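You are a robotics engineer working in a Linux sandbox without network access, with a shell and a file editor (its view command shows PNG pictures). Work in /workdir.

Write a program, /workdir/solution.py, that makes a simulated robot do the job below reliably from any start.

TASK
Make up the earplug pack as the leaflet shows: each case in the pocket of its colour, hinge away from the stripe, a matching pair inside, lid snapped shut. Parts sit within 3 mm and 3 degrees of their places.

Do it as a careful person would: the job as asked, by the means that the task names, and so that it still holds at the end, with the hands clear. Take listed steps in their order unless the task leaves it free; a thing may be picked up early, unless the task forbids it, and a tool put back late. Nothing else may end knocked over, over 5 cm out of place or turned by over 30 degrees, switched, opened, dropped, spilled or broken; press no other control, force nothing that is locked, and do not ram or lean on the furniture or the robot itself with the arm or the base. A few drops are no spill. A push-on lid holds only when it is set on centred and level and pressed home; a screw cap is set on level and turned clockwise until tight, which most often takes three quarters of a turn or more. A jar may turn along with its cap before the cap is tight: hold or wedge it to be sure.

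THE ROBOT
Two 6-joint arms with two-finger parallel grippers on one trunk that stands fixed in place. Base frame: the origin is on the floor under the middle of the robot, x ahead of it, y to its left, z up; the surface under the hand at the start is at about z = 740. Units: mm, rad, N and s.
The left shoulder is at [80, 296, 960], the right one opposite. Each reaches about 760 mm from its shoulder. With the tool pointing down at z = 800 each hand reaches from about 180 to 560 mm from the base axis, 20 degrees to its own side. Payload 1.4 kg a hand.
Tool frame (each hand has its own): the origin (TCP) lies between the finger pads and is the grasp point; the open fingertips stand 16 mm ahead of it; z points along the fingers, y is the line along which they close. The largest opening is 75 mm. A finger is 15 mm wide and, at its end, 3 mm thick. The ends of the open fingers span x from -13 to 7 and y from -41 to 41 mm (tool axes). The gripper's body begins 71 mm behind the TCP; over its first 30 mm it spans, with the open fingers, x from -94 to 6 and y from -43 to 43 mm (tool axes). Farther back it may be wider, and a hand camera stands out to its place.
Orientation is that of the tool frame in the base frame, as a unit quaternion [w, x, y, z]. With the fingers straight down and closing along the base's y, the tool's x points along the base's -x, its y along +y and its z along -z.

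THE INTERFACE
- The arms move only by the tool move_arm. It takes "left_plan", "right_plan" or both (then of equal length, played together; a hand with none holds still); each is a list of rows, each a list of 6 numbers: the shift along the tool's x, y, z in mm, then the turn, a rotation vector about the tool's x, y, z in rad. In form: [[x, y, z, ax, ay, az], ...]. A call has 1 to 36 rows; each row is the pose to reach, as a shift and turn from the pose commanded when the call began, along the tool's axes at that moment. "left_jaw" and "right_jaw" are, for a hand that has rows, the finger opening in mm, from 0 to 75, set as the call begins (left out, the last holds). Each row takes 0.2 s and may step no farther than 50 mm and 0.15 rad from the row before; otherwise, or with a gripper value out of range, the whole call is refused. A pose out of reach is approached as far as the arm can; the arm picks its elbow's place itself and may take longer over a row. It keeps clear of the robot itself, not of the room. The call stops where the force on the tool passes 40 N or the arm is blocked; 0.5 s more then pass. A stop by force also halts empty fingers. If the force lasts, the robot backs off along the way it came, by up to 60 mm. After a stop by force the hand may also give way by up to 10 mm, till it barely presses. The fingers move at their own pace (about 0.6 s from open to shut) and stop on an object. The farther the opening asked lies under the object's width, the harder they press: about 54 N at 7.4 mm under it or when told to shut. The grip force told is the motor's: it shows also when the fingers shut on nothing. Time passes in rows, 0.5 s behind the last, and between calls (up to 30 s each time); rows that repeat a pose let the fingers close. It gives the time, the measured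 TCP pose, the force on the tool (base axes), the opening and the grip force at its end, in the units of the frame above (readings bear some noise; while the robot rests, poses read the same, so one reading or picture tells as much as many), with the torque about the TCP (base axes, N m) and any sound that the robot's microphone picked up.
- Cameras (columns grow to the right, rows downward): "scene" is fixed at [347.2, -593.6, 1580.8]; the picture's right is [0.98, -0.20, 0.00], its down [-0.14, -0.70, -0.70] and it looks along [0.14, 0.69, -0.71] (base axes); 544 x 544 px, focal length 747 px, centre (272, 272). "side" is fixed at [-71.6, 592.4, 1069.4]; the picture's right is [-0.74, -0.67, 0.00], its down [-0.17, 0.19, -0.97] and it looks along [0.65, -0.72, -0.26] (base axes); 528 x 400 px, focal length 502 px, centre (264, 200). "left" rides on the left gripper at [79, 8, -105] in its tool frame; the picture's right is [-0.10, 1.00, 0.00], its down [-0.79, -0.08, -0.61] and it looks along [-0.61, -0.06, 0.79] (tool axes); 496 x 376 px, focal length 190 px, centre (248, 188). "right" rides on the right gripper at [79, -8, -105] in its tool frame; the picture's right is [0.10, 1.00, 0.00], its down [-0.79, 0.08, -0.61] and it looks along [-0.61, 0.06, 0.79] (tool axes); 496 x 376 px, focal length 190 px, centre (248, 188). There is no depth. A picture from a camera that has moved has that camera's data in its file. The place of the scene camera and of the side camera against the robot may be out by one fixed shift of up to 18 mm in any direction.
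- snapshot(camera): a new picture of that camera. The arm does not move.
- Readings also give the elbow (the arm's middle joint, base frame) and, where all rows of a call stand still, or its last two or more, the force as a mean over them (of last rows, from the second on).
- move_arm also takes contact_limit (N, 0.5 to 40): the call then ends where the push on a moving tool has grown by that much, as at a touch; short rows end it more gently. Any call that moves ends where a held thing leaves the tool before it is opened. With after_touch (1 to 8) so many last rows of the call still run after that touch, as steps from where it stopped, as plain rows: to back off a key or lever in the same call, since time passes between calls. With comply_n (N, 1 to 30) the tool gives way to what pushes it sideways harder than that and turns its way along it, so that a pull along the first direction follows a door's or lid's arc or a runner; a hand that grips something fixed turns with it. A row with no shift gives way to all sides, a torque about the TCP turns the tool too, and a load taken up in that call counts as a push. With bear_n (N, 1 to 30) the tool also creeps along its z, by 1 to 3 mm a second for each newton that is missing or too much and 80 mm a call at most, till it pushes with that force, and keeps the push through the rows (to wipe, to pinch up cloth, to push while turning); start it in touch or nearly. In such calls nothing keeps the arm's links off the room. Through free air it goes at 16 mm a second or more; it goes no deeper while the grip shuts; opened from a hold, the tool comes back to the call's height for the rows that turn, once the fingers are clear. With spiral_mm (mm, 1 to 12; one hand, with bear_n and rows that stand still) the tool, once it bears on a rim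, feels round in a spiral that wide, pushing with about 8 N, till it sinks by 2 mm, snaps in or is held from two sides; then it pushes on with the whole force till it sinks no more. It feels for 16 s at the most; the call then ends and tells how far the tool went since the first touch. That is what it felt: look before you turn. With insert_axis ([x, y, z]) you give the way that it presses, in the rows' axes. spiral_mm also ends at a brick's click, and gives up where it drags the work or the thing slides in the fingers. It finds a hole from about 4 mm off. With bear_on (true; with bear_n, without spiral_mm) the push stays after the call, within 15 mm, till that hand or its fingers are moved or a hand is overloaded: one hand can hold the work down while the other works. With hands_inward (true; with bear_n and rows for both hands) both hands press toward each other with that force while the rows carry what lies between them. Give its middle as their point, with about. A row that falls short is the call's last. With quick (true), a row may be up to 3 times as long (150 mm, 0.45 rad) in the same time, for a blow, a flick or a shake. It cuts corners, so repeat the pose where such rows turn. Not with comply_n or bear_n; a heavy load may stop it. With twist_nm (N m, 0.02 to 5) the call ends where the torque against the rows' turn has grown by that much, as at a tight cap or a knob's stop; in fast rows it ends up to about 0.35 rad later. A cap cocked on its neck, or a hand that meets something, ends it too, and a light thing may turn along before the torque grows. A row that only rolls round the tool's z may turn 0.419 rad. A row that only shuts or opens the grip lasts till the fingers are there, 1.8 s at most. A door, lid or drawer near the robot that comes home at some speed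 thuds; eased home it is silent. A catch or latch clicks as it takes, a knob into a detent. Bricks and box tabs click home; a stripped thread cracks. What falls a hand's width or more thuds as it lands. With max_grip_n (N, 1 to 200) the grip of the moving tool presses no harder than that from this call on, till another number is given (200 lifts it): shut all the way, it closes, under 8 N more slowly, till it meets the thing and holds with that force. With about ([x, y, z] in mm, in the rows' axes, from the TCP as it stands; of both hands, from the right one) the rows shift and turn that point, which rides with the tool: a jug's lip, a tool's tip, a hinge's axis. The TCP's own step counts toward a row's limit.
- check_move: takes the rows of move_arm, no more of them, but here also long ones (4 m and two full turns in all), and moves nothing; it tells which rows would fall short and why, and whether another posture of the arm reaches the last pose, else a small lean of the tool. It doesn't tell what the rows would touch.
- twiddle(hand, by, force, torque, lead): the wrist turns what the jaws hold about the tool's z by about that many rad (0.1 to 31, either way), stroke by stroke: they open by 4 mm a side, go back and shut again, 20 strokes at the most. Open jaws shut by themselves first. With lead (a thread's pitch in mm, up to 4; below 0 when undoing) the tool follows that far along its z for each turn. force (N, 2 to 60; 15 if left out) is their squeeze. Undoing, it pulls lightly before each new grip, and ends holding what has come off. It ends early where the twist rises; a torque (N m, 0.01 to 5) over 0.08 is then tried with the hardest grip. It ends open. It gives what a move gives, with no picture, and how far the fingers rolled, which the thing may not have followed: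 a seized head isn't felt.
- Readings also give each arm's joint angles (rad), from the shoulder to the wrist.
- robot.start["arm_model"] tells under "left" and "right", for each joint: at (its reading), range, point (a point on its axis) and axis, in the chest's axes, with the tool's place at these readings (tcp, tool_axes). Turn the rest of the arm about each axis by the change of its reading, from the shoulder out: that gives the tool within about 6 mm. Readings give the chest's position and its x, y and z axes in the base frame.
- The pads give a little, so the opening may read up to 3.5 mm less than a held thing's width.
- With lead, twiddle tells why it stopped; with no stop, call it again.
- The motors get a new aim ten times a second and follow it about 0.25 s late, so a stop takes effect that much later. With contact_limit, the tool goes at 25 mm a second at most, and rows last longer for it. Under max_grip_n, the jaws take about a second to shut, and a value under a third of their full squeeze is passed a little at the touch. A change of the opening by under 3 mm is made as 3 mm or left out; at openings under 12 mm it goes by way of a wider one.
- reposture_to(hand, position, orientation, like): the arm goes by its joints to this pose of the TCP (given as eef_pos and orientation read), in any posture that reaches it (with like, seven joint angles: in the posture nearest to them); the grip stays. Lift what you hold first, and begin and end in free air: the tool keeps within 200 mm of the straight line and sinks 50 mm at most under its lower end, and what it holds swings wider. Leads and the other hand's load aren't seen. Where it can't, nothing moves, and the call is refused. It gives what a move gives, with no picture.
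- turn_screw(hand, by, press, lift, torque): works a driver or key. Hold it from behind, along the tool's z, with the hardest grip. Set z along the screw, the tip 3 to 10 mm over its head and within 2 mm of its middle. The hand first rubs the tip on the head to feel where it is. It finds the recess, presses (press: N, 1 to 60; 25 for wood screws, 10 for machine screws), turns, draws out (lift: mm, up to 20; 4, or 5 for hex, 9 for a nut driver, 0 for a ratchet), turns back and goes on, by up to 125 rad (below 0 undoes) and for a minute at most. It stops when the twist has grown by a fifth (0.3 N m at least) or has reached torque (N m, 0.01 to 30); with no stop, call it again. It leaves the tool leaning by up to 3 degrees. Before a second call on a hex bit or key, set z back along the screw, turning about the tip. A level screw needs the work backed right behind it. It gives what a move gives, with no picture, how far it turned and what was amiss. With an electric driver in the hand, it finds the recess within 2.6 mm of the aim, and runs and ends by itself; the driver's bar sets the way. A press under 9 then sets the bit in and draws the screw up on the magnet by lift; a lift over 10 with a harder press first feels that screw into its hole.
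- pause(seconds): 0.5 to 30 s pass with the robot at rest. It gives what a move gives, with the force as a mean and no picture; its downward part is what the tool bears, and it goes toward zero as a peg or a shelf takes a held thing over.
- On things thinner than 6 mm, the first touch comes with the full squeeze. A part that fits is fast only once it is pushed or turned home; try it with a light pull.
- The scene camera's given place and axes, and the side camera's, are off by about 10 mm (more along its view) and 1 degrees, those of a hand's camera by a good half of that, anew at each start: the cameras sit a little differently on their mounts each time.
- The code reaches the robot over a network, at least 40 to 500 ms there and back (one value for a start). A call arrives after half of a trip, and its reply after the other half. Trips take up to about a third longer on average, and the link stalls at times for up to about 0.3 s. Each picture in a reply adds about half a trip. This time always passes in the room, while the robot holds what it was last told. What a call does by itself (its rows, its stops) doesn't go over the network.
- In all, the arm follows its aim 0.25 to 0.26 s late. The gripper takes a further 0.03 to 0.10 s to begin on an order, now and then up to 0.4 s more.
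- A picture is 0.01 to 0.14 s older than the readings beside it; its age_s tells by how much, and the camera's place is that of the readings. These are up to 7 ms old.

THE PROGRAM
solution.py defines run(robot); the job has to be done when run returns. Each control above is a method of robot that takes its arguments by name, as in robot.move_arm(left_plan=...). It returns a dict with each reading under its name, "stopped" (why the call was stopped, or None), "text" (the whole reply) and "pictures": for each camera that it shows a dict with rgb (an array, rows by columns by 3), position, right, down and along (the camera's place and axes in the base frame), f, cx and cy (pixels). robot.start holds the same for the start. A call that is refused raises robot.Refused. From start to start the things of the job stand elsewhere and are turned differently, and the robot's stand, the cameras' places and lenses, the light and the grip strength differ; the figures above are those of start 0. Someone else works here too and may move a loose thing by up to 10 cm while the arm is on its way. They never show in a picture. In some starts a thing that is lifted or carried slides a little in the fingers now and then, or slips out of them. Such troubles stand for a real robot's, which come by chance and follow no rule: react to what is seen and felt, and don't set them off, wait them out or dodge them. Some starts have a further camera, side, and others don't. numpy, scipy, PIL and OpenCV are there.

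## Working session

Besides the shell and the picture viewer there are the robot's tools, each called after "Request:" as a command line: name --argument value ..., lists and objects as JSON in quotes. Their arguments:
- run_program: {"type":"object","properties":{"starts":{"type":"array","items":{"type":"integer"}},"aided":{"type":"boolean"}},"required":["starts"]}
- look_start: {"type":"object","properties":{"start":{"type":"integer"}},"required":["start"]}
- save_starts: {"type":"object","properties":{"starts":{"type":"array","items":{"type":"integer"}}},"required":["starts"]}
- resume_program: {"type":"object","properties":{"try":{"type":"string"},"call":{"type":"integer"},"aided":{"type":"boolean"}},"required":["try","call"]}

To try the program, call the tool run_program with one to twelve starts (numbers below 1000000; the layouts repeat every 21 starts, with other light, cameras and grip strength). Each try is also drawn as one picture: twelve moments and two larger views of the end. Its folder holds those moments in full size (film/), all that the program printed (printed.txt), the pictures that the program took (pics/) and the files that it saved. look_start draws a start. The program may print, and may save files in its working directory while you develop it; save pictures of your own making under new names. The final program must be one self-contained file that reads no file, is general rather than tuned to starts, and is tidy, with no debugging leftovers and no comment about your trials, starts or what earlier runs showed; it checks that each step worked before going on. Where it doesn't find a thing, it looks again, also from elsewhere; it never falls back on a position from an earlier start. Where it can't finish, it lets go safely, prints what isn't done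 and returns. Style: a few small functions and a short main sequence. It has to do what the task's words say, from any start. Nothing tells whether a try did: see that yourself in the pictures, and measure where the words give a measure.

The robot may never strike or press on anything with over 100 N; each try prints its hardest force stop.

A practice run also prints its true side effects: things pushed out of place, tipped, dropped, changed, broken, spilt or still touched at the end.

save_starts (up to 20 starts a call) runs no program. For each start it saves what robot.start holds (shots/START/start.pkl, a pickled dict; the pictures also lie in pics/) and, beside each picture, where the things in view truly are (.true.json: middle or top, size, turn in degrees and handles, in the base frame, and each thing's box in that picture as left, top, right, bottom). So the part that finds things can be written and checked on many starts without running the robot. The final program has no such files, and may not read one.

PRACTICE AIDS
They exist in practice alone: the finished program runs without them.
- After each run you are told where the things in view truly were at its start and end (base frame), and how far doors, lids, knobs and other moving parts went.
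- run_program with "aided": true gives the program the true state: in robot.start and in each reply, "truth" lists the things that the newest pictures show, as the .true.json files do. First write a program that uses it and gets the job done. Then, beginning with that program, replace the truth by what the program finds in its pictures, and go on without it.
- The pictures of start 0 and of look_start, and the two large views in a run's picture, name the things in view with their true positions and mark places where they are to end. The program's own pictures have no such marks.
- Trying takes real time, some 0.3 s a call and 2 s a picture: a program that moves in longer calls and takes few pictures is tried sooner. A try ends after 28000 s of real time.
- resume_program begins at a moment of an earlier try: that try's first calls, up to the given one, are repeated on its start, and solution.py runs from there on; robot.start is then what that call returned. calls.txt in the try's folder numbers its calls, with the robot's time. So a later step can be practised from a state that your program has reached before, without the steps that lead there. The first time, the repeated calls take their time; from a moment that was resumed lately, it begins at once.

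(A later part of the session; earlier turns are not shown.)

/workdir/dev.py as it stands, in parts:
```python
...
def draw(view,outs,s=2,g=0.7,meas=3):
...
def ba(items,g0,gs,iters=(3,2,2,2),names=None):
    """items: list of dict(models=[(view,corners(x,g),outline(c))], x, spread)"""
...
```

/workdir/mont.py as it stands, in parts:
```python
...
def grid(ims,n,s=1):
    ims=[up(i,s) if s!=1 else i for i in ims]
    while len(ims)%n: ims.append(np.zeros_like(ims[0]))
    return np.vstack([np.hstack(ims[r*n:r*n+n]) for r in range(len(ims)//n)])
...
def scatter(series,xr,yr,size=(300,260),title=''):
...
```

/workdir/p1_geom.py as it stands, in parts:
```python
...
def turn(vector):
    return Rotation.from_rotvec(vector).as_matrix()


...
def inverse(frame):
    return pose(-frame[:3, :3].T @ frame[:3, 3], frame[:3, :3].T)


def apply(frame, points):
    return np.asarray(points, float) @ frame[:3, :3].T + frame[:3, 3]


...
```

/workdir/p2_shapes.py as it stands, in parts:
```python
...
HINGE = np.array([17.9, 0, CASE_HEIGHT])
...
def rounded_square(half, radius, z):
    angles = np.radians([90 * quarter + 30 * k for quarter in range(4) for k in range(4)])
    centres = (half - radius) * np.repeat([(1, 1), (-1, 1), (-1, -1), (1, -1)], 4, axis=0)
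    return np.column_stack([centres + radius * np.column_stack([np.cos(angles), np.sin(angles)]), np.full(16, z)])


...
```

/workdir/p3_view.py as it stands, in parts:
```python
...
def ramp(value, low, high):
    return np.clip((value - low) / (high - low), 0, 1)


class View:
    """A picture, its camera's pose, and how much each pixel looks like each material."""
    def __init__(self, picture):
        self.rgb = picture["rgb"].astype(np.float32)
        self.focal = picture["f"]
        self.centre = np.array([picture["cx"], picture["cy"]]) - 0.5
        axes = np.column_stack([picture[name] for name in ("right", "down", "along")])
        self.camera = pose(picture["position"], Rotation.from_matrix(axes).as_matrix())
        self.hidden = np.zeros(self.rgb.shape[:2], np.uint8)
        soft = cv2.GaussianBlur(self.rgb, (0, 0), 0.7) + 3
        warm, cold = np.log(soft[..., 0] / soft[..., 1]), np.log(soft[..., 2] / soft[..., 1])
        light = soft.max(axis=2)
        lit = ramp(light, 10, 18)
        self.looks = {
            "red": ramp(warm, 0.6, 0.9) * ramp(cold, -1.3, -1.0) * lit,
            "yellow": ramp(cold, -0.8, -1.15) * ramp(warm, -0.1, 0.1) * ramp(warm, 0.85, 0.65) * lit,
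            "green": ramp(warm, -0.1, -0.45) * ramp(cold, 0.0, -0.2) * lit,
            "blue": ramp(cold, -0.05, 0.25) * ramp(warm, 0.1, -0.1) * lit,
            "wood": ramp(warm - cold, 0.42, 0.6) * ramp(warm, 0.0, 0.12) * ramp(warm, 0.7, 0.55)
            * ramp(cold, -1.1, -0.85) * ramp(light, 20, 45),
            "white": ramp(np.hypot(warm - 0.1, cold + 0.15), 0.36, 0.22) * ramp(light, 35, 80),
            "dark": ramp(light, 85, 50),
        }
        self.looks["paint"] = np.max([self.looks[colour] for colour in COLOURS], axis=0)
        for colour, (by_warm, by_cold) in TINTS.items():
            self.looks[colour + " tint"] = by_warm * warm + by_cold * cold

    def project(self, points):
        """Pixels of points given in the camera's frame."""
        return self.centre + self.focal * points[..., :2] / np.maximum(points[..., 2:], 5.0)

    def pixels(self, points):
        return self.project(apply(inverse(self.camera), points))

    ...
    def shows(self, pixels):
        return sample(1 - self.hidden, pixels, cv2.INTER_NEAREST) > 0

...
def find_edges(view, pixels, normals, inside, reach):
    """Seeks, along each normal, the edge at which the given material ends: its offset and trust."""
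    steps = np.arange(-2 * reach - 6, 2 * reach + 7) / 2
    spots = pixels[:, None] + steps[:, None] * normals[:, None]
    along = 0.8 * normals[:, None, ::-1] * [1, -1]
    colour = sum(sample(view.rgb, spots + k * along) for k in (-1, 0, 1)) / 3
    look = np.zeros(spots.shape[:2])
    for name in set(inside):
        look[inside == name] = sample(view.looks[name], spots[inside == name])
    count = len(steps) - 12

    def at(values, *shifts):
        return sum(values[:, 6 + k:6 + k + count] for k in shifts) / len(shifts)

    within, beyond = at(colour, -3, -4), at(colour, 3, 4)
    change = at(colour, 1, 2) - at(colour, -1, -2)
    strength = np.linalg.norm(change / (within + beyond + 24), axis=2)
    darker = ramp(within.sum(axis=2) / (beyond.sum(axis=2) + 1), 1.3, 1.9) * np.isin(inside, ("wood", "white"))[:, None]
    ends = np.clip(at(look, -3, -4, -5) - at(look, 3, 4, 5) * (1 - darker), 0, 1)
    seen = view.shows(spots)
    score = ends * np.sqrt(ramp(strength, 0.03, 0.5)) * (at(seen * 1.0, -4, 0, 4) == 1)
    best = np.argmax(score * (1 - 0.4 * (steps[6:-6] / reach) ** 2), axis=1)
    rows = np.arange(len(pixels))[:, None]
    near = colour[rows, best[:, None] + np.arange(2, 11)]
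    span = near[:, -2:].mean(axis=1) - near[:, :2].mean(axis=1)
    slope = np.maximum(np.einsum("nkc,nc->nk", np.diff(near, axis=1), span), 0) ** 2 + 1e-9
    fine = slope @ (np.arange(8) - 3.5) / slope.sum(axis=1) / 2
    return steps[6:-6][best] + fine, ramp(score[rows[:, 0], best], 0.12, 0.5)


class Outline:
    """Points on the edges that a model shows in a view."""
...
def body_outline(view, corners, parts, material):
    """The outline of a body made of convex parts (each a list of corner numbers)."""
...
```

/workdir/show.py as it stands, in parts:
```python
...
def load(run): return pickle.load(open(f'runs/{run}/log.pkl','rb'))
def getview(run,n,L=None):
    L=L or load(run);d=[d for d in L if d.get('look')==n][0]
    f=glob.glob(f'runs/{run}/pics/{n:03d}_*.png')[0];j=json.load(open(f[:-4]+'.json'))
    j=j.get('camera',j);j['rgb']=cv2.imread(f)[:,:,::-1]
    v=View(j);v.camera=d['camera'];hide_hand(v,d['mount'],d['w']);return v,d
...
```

View /workdir/v/a.png

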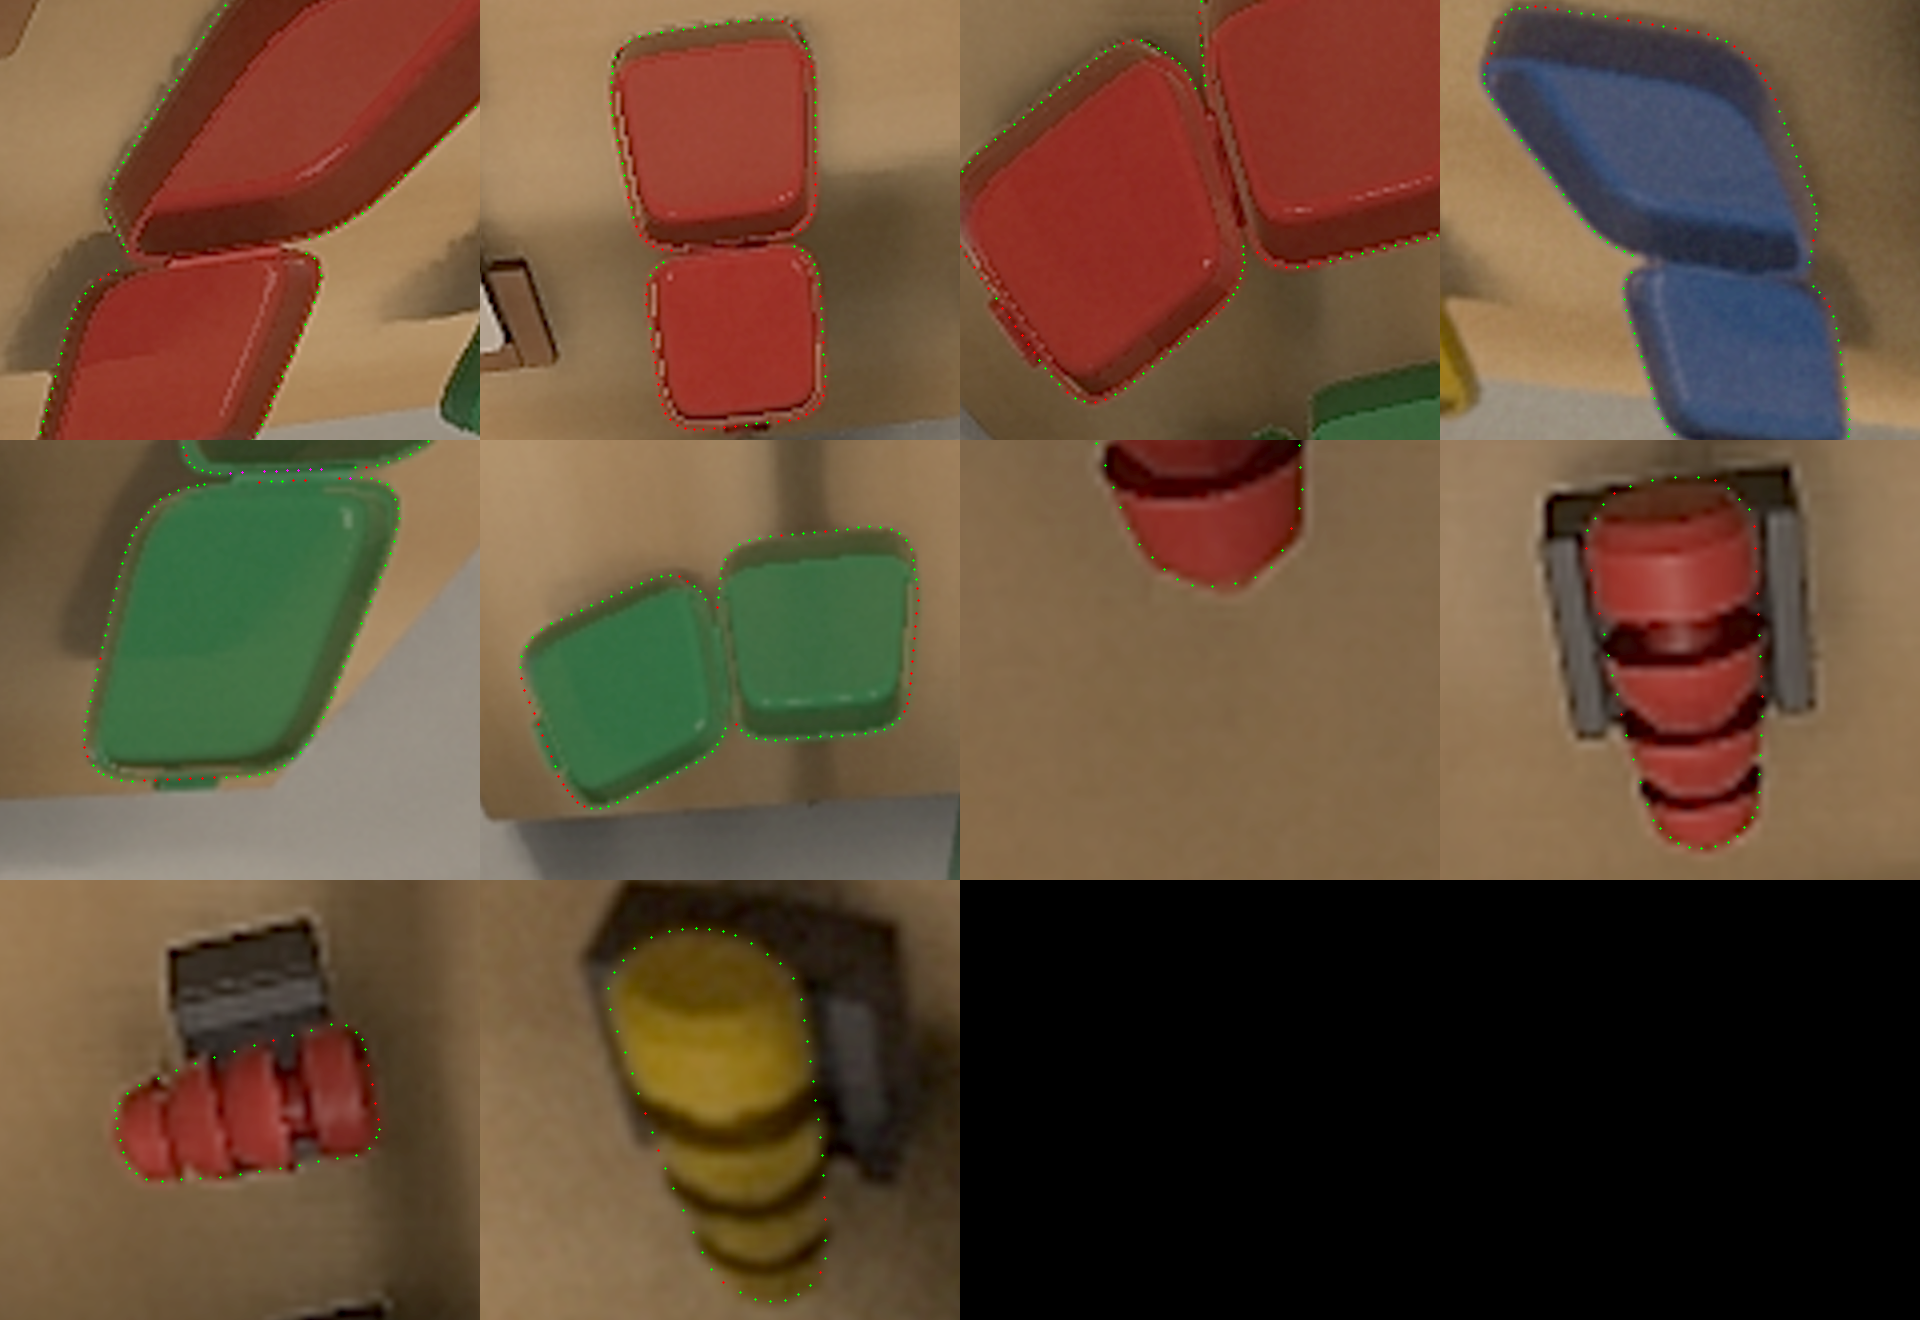

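```bash
cd /workdir && ls runs/009_start5/pics | head -20 | tr '\n' ' '; head -8 runs/009_start5/calls.txt | cut -c1-150; cat runs/009_start5/pics/003_left.json | head -c 500
```

```text
000_left.json 000_left.png 000_right.json 000_right.png 000_scene.json 000_scene.png 000_side.json 000_side.png 002_left.json 002_left.png 005_left.json 005_left.png 007_left.json 007_left.png 010_left.json 010_left.png 012_left.json 012_left.png 015_left.json 015_left.png 1 3.8 s move_arm
2 4.3 s snapshot
3 6.1 s move_arm
4 6.5 s snapshot
5 9.4 s move_arm
6 9.8 s snapshot
7 13.0 s move_arm
8 13.4 s snapshotcat: runs/009_start5/pics/003_left.json: No such file or directory
```

```bash
cd /workdir && python - <<'EOF'
s=open('show.py').read()
s=s.replace("f=glob.glob(f'runs/{run}/pics/{n:03d}_*.png')[0];","k=[int(l.split()[0]) for l in open(f'runs/{run}/calls.txt') if 'snapshot' in l];fs=sorted((f for f in glob.glob(f'runs/{run}/pics/*.png') if '/000_' not in f),key=lambda f:int(f.split('/')[-1].split('_')[0]));f=fs[k.index(n)];")
open('show.py','w').write(s)
EOF
rm v/a.png; python show.py 009_start5 8,12,16,20,47,51 "half=(46,42)" s=5
```

```text
(no output)
```

View /workdir/v/a.png

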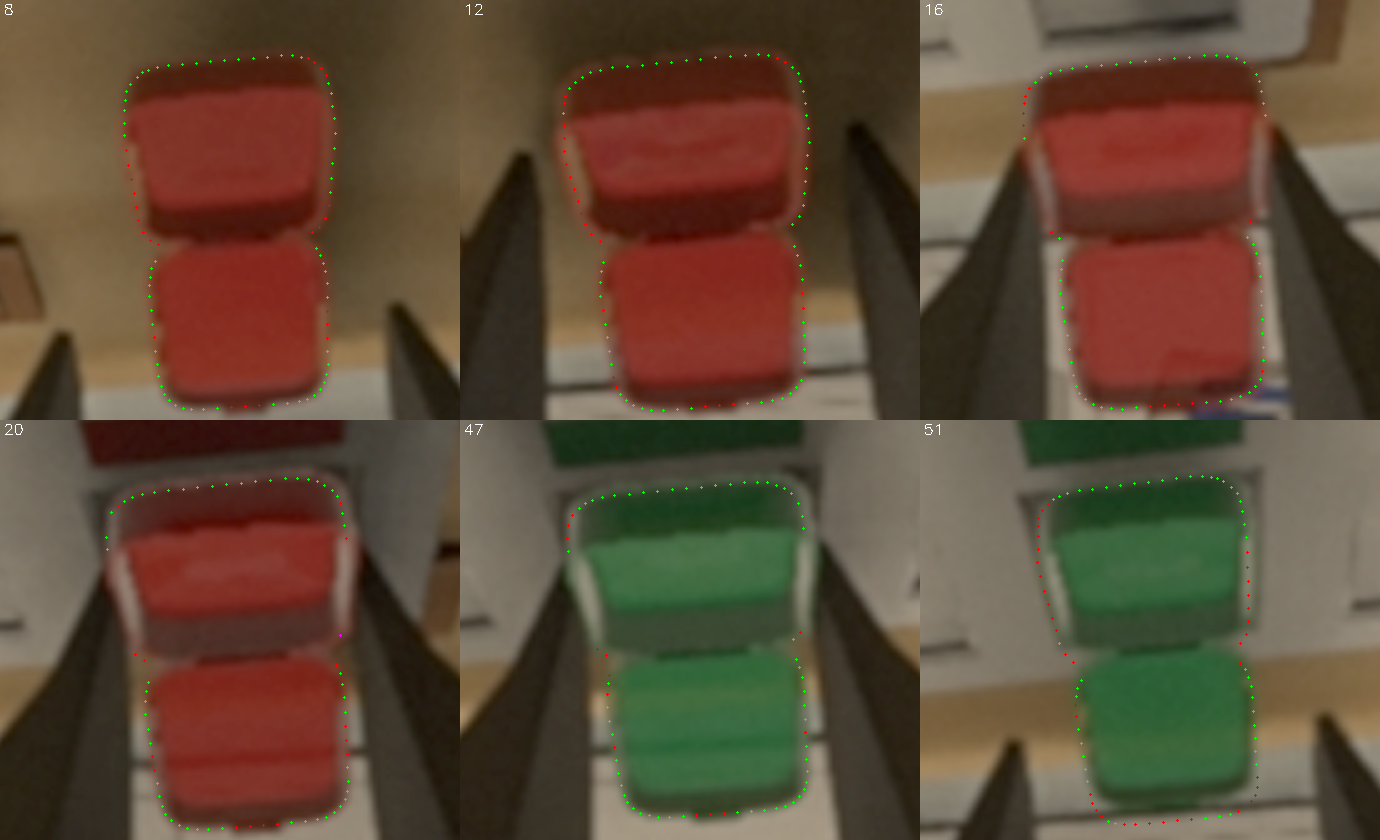

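```bash
cd /workdir && cat > lead.py <<'EOF'
from dev import *
runs=sys.argv[1:];R=[]
for r in runs:
  for f in glob.glob(f'runs/{r}*/log.pkl'):
    for d in pickle.load(open(f,'rb')):
        if 'cmd' in d and len(d['cmd'])>4 and d['q'][2]>.45 and d['tips'][2,3]>13:
            R.append((d['side'],d['cmd'][-1]-d['q0'],d['cmd'][-2]-d['q'],d['q'],d['cmd'][-2]-d['cmd'][-1],np.hypot(d['tips'][0,3]+450,d['tips'][1,3]+30-300*(1 if d['side']=='left' else -1))))
ims=[]
for j in range(6):
    S=[]
    for side in('left','right'):
        for big in(1,0):
            Q=[r for r in R if r[0]==side and abs(r[4][j])>.004 and (abs(r[1][j])>.02)==big]
            S.append(([r[5] for r in Q],[r[2][j]*1e3 for r in Q]))
    ims.append(scatter(S,(350,650),(-42,42),title=f'J{j+1}',size=(330,300)))
cv2.imwrite('v/a.png',grid(ims,3))
EOF
python lead.py 009
```

```text
(no output)
```

View /workdir/v/a.png

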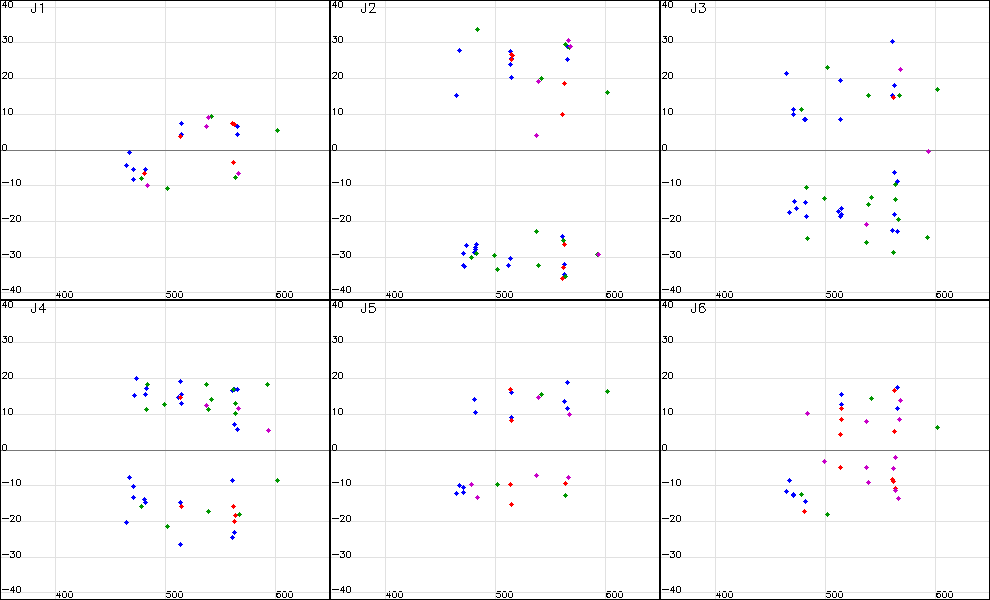

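```bash
cd /workdir && cat > t8.py <<'EOF'
from show import *
START={'red':165,'green':235,'blue':-165,'yellow':-235}
def dataset(runs):
    out=[]
    for h in pickle.load(open('cams.pkl','rb')):
        v=View(h['pic']);v.camera=h['cam'];v.hidden[165:]=1
        out+=[(v,c,h['run'][4:]+h['tag']) for c in START]
    for run in runs:
        L=load(run);gone=set();last=None
        for d in L:
            if 'fit' in d and d['thing'][0]=='case': last=d['thing'][1]
            if 'cmd' in d and last and 30<d['w']<37: gone.add(last)
            if 'look' in d and len(gone)<4:
                cs=[c for c in START if c not in gone and np.linalg.norm(d['camera'][:3,3]-[25,START[c],0])<210]
                if cs: v,_=getview(run,d['look'],L);out+=[(v,c,f"{run[4:]}/{d['look']}") for c in cs]
    res=[]
    for v,c,n in out:
        p=apply(inverse(v.camera),[35,START[c],8.])
        if p[2]>30 and np.linalg.norm(p)<210 and v.shows(v.project(p)[None])[0] and abs(p[0]/p[2])<.8: res.append((v,c,n))
    for v,_,_ in res: v.looks={k:a for k,a in v.looks.items() if k.split()[0] in [c for w,c,_ in res if w is v]}
    return res
names='dx hb rb zb ht rt h lr lrr lt ltr lh ang lx'.split()
g0=np.array([0,16.6,6,0.5,16,5.5,10.3,16,5.5,16.3,6,5.2,146.3,0]);gs=np.array([1,1,2,1,1,2,1,1,2,1,2,1,1,1.])
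def case(g):
    G=dict(zip(names,g))
    base=np.vstack([rounded_square(G['hb'],G['rb'],G['zb']),rounded_square(G['ht'],G['rt'],G['h'])])
    lid=np.vstack([rounded_square(G['lr'],G['lrr'],10.3),rounded_square(G['lt'],G['ltr'],10.3+G['lh'])])+[G['lx'],0,0]
    lid=(lid-HINGE)@turn([0,np.radians(G['ang']),0]).T+HINGE
    return np.vstack([base,lid])+[G['dx'],0,0]
parts=[np.arange(32),32+np.arange(32)]
if __name__=='__main__':
  D=dataset(['009_start5','009_start0']);print(len(D))
  items=[]
  for v,col,n in D:
    Ci=inverse(v.camera);y=START[col]
    items.append(dict(models=[(v,lambda x,g,Ci=Ci,y=y:apply(Ci,case(g)+[25,y,0]+x),lambda c,v=v,col=col:body_outline(v,c,parts,col+' tint'))],x=np.zeros(3),spread=[.15,.15,.15],col=col,n=n))
  g=ba(items,g0,gs,names=names,iters=(3,2,2,2))
  for col in START: print(col,end=' ');ba([it for it in items if it['col']==col],g,gs*.5,names=names,iters=(2,2))
  ims=[]
  for it in items[-24::3]:
    v,cor,ol=it['models'][0];o=ol(cor(it['x'],g))
    c=np.clip(o.pixels.mean(0),[42,45],[450,300]).astype(int);ims.append(draw(v,[o],s=4)[4*c[1]-180:4*c[1]+180,4*c[0]-160:4*c[0]+160])
  cv2.imwrite('v/a.png',grid(ims,4))
EOF
sed -i 's/ends = np.clip(at(look, -3, -4, -5) - at(look, 3, 4, 5) \* (1 - darker), 0, 1)/ends = at(look, -3, -4, -5) - at(look, 3, 4, 5) * (1 - darker)/' p3_view.py; rm v/a.png; python t8.py
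```

```text
66
median |res| 0.4432240307649694 inl 0.7550697084917617 6312
dx=-0.26(0.05) hb=16.88(0.05) rb=6.36(0.20) zb=1.64(0.08) ht=15.33(0.09) rt=4.35(0.32) h=11.83(0.13) lr=17.14(0.05) lrr=6.48(0.20) lt=17.14(0.08) ltr=7.32(0.28) lh=4.79(0.17) ang=146.94(0.21) lx=-0.10(0.06)
red median |res| 0.48776267545521773 inl 0.7236941710825132 2642
dx=-0.16(0.08) hb=16.79(0.06) rb=6.01(0.32) zb=1.38(0.13) ht=15.33(0.15) rt=4.43(0.45) h=11.79(0.21) lr=17.14(0.07) lrr=6.03(0.29) lt=17.23(0.09) ltr=7.10(0.31) lh=4.82(0.22) ang=147.10(0.28) lx=-0.11(0.08)
green median |res| 0.3733129306354941 inl 0.7944905990380411 2287
dx=-0.33(0.08) hb=16.93(0.09) rb=6.61(0.31) zb=1.68(0.13) ht=15.33(0.14) rt=4.01(0.46) h=11.87(0.18) lr=17.16(0.08) lrr=6.61(0.30) lt=16.88(0.14) ltr=7.59(0.47) lh=5.11(0.24) ang=146.89(0.28) lx=-0.13(0.10)
blue median |res| 0.3287676753028099 inl 0.8175965665236051 932
dx=-0.27(0.17) hb=17.10(0.14) rb=6.35(0.42) zb=2.05(0.18) ht=15.41(0.20) rt=4.64(0.69) h=12.06(0.29) lr=17.23(0.09) lrr=6.84(0.39) lt=16.98(0.21) ltr=7.06(0.68) lh=4.65(0.37) ang=146.67(0.36) lx=0.07(0.18)
yellow median |res| 0.32200035459764154 inl 0.8970588235294118 476
dx=-0.27(0.23) hb=16.24(0.18) rb=6.40(0.61) zb=1.40(0.24) ht=15.47(0.18) rt=4.93(0.59) h=11.50(0.30) lr=16.87(0.13) lrr=6.99(0.51) lt=16.67(0.23) ltr=7.64(0.78) lh=4.59(0.48) ang=146.98(0.40) lx=-0.25(0.22)
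```

View /workdir/v/a.png

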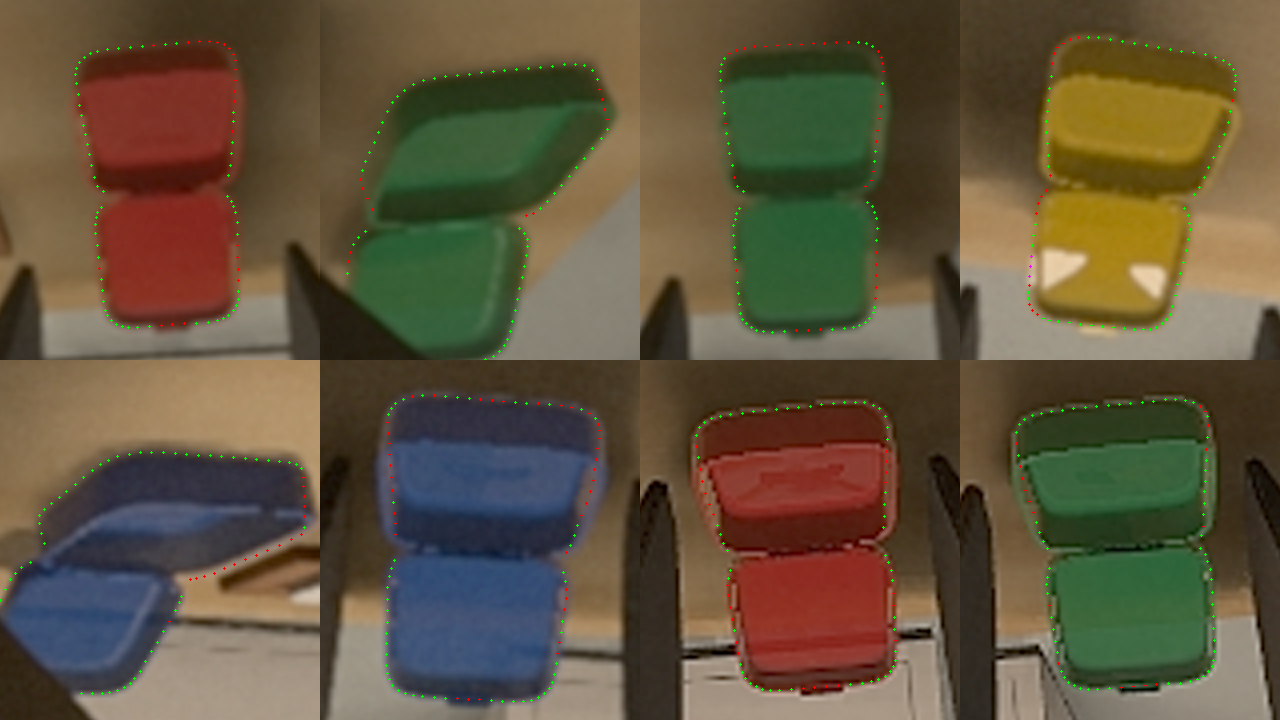

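```bash
cd /workdir && python - <<'EOF'
s=open('p3_view.py').read()
s=s.replace('''            "dark": ramp(light, 85, 50),
''','''            "dark": ramp(light, 85, 50),
            "light": 2.5 * np.log(light),
''')
open('p3_view.py','w').write(s)
EOF
cat > t9.py <<'EOF'
from t8 import *
D=dataset(['009_start5','009_start0'])
names2='x1 z1 x2 z2 x3 z3'.split();g2=np.array([16,10.3,15,2,15,4.]);gs2=np.full(6,1.5)
def lines(g):
    lid=(np.array([[-g[4],9,10.3+g[5]],[-g[4],-9,10.3+g[5]]])-HINGE)@turn([0,np.radians(146.5),0]).T+HINGE
    return np.vstack([[[-g[0],-9,g[1]],[-g[0],9,g[1]],[g[2],9,g[3]],[g[2],-9,g[3]]],lid])
for k in range(3):
  items=[]
  for v,col,n in D:
    d=v.camera[:3,3]-[25,START[col],0]
    if -d[0]<1.0*abs(d[1]) or d[2]<.4*np.hypot(*d[:2]): continue
    v.looks['light']=View(dict(rgb=v.rgb,f=1,cx=0,cy=0,position=[0,0,0],right=[1,0,0],down=[0,1,0],along=[0,0,1])).looks['light']
    Ci=inverse(v.camera);y=START[col]
    items.append(dict(models=[(v,lambda x,g,Ci=Ci,y=y:apply(Ci,lines(g)+[25,y,0]+x),lambda c,v=v:Outline(v,c,np.array([[0,1],[2,3],[4,5]])[k:k+1],np.array(['light'])))],x=np.zeros(3),spread=[.01,.01,.01],col=col,n=n))
  g=ba(items,g2,gs2,names=names2,iters=(4,3,2,2))
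  o=[]
  for it in items:
    v,cor,ol=it['models'][0];O=ol(cor(it['x'],g))
    if len(O.pixels)>3: d,t=find_edges(v,O.pixels,O.normals,O.inside,2);o.append(f"{it['n']}{it['col'][0]}:{np.median(d):.1f}/{np.mean(t):.1f}")
  print(' '.join(o))
EOF
python t9.py
```

```text
median |res| 0.15786200778686324 inl 0.9865951742627346 373
x1=17.53(0.14) z1=10.23(0.14) x2=15.00(1.50) z2=2.00(1.50) x3=15.00(1.50) z3=4.00(1.50)
start0c1r:0.0/0.9 start0c2r:-0.2/0.4 start0c2g:-0.4/0.0 start0c3r:-0.1/1.0 start0c3g:-0.0/1.0 start0r0b:-0.0/1.0 start0r1b:0.0/1.0 start0r1y:0.0/1.0 start0r2b:0.1/1.0 start18c1r:0.0/1.0 start18c2r:-2.0/0.0 start18c2g:-1.7/0.0 start18c3r:0.0/1.0 start18c3g:-0.1/1.0 start18p0r:-0.1/1.0 start18s4r:0.0/1.0 start18s5r:0.1/1.0 start18s6r:-0.1/0.1 start18r1b:0.1/1.0 start18r1y:-0.0/1.0 start18r2b:0.0/1.0 start5/8r:-0.0/1.0 start5/8g:-0.4/1.0 start5/10r:0.1/1.0 start5/10g:0.1/1.0 start5/12r:0.0/1.0 start5/12g:-0.0/1.0 start5/26g:-0.8/1.0 start5/28g:-0.0/1.0 start5/62b:0.2/1.0 start5/62y:0.4/1.0 start5/64y:-0.2/1.0 start5/66y:-0.2/1.0 start5/121b:0.3/1.0 start5/123b:0.2/1.0 start0/8r:0.1/1.0 start0/8g:-0.1/1.0 start0/10r:0.0/1.0 start0/10g:-0.1/1.0 start0/34g:-1.0/1.0 start0/36g:0.1/1.0 start0/38g:0.1/1.0 start0/40g:0.1/1.0
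median |res| 0.19453504590965964 inl 0.9908536585365854 328
x1=16.00(1.50) z1=10.30(1.50) x2=16.23(0.20) z2=2.03(0.18) x3=15.00(1.50) z3=4.00(1.50)
start0c0r:0.1/1.0 start0c1r:-0.1/1.0 start0c2r:-0.9/1.0 start0c2g:-0.6/1.0 start0c3r:-0.1/1.0 start0c3g:-0.3/1.0 start0r0b:-0.0/1.0 start0r1b:0.3/1.0 start0r1y:0.1/1.0 start0r2b:-0.1/1.0 start18c1r:0.1/1.0 start18c2r:-0.6/0.0 start18c2g:1.3/0.0 start18c3r:-0.0/1.0 start18c3g:0.0/1.0 start18p0r:0.0/1.0 start18s4r:0.2/1.0 start18s5r:-0.1/1.0 start18s6r:-0.3/1.0 start18r1b:0.3/1.0 start18r1y:0.3/1.0 start18r2b:0.2/1.0 start5/8r:0.4/1.0 start5/8g:0.3/1.0 start5/10r:-0.1/1.0 start5/10g:-0.2/1.0 start5/12r:0.0/1.0 start5/12g:-0.0/1.0 start5/26g:0.7/1.0 start5/28g:-0.1/1.0 start5/62b:-0.1/1.0 start5/62y:-0.2/1.0 start5/64y:0.3/1.0 start5/66y:0.2/1.0 start5/121b:0.1/1.0 start5/123b:0.2/1.0 start0/8r:-0.1/1.0 start0/8g:-0.2/1.0 start0/10r:-0.2/1.0 start0/10g:-0.3/1.0 start0/34g:0.4/1.0 start0/36g:-0.4/1.0 start0/38g:-0.4/1.0 start0/40g:-0.5/1.0
median |res| 0.2458442697088907 inl 0.9958847736625515 243
x1=16.00(1.50) z1=10.30(1.50) x2=15.00(1.50) z2=2.00(1.50) x3=15.84(0.21) z3=5.54(0.39)
start0c0r:-0.1/1.0 start0c1r:0.0/1.0 start0r0b:-0.4/1.0 start0r1b:-0.0/1.0 start0r1y:0.2/1.0 start0r2b:0.2/1.0 start18c1r:-0.6/0.9 start18c2r:-0.8/0.0 start18c2g:0.3/0.7 start18c3r:0.2/1.0 start18c3g:0.2/1.0 start18s4r:0.3/1.0 start18s5r:0.0/0.9 start18s6r:-0.8/0.3 start18r1b:0.1/1.0 start18r1y:0.2/1.0 start18r2b:0.1/1.0 start5/8r:0.1/1.0 start5/8g:0.3/1.0 start5/10r:-0.9/1.0 start5/12r:-0.8/1.0 start5/26g:0.6/1.0 start5/28g:-0.5/1.0 start5/62b:-0.5/1.0 start5/62y:-0.1/1.0 start5/64y:0.1/1.0 start5/66y:0.1/1.0 start5/121b:-0.1/1.0 start5/123b:-0.2/1.0 start0/8r:-0.1/1.0 start0/8g:-0.1/1.0 start0/10r:-0.1/1.0 start0/34g:0.2/1.0 start0/36g:-0.3/1.0 start0/38g:-0.3/1.0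 start0/40g:-0.4/1.0
```

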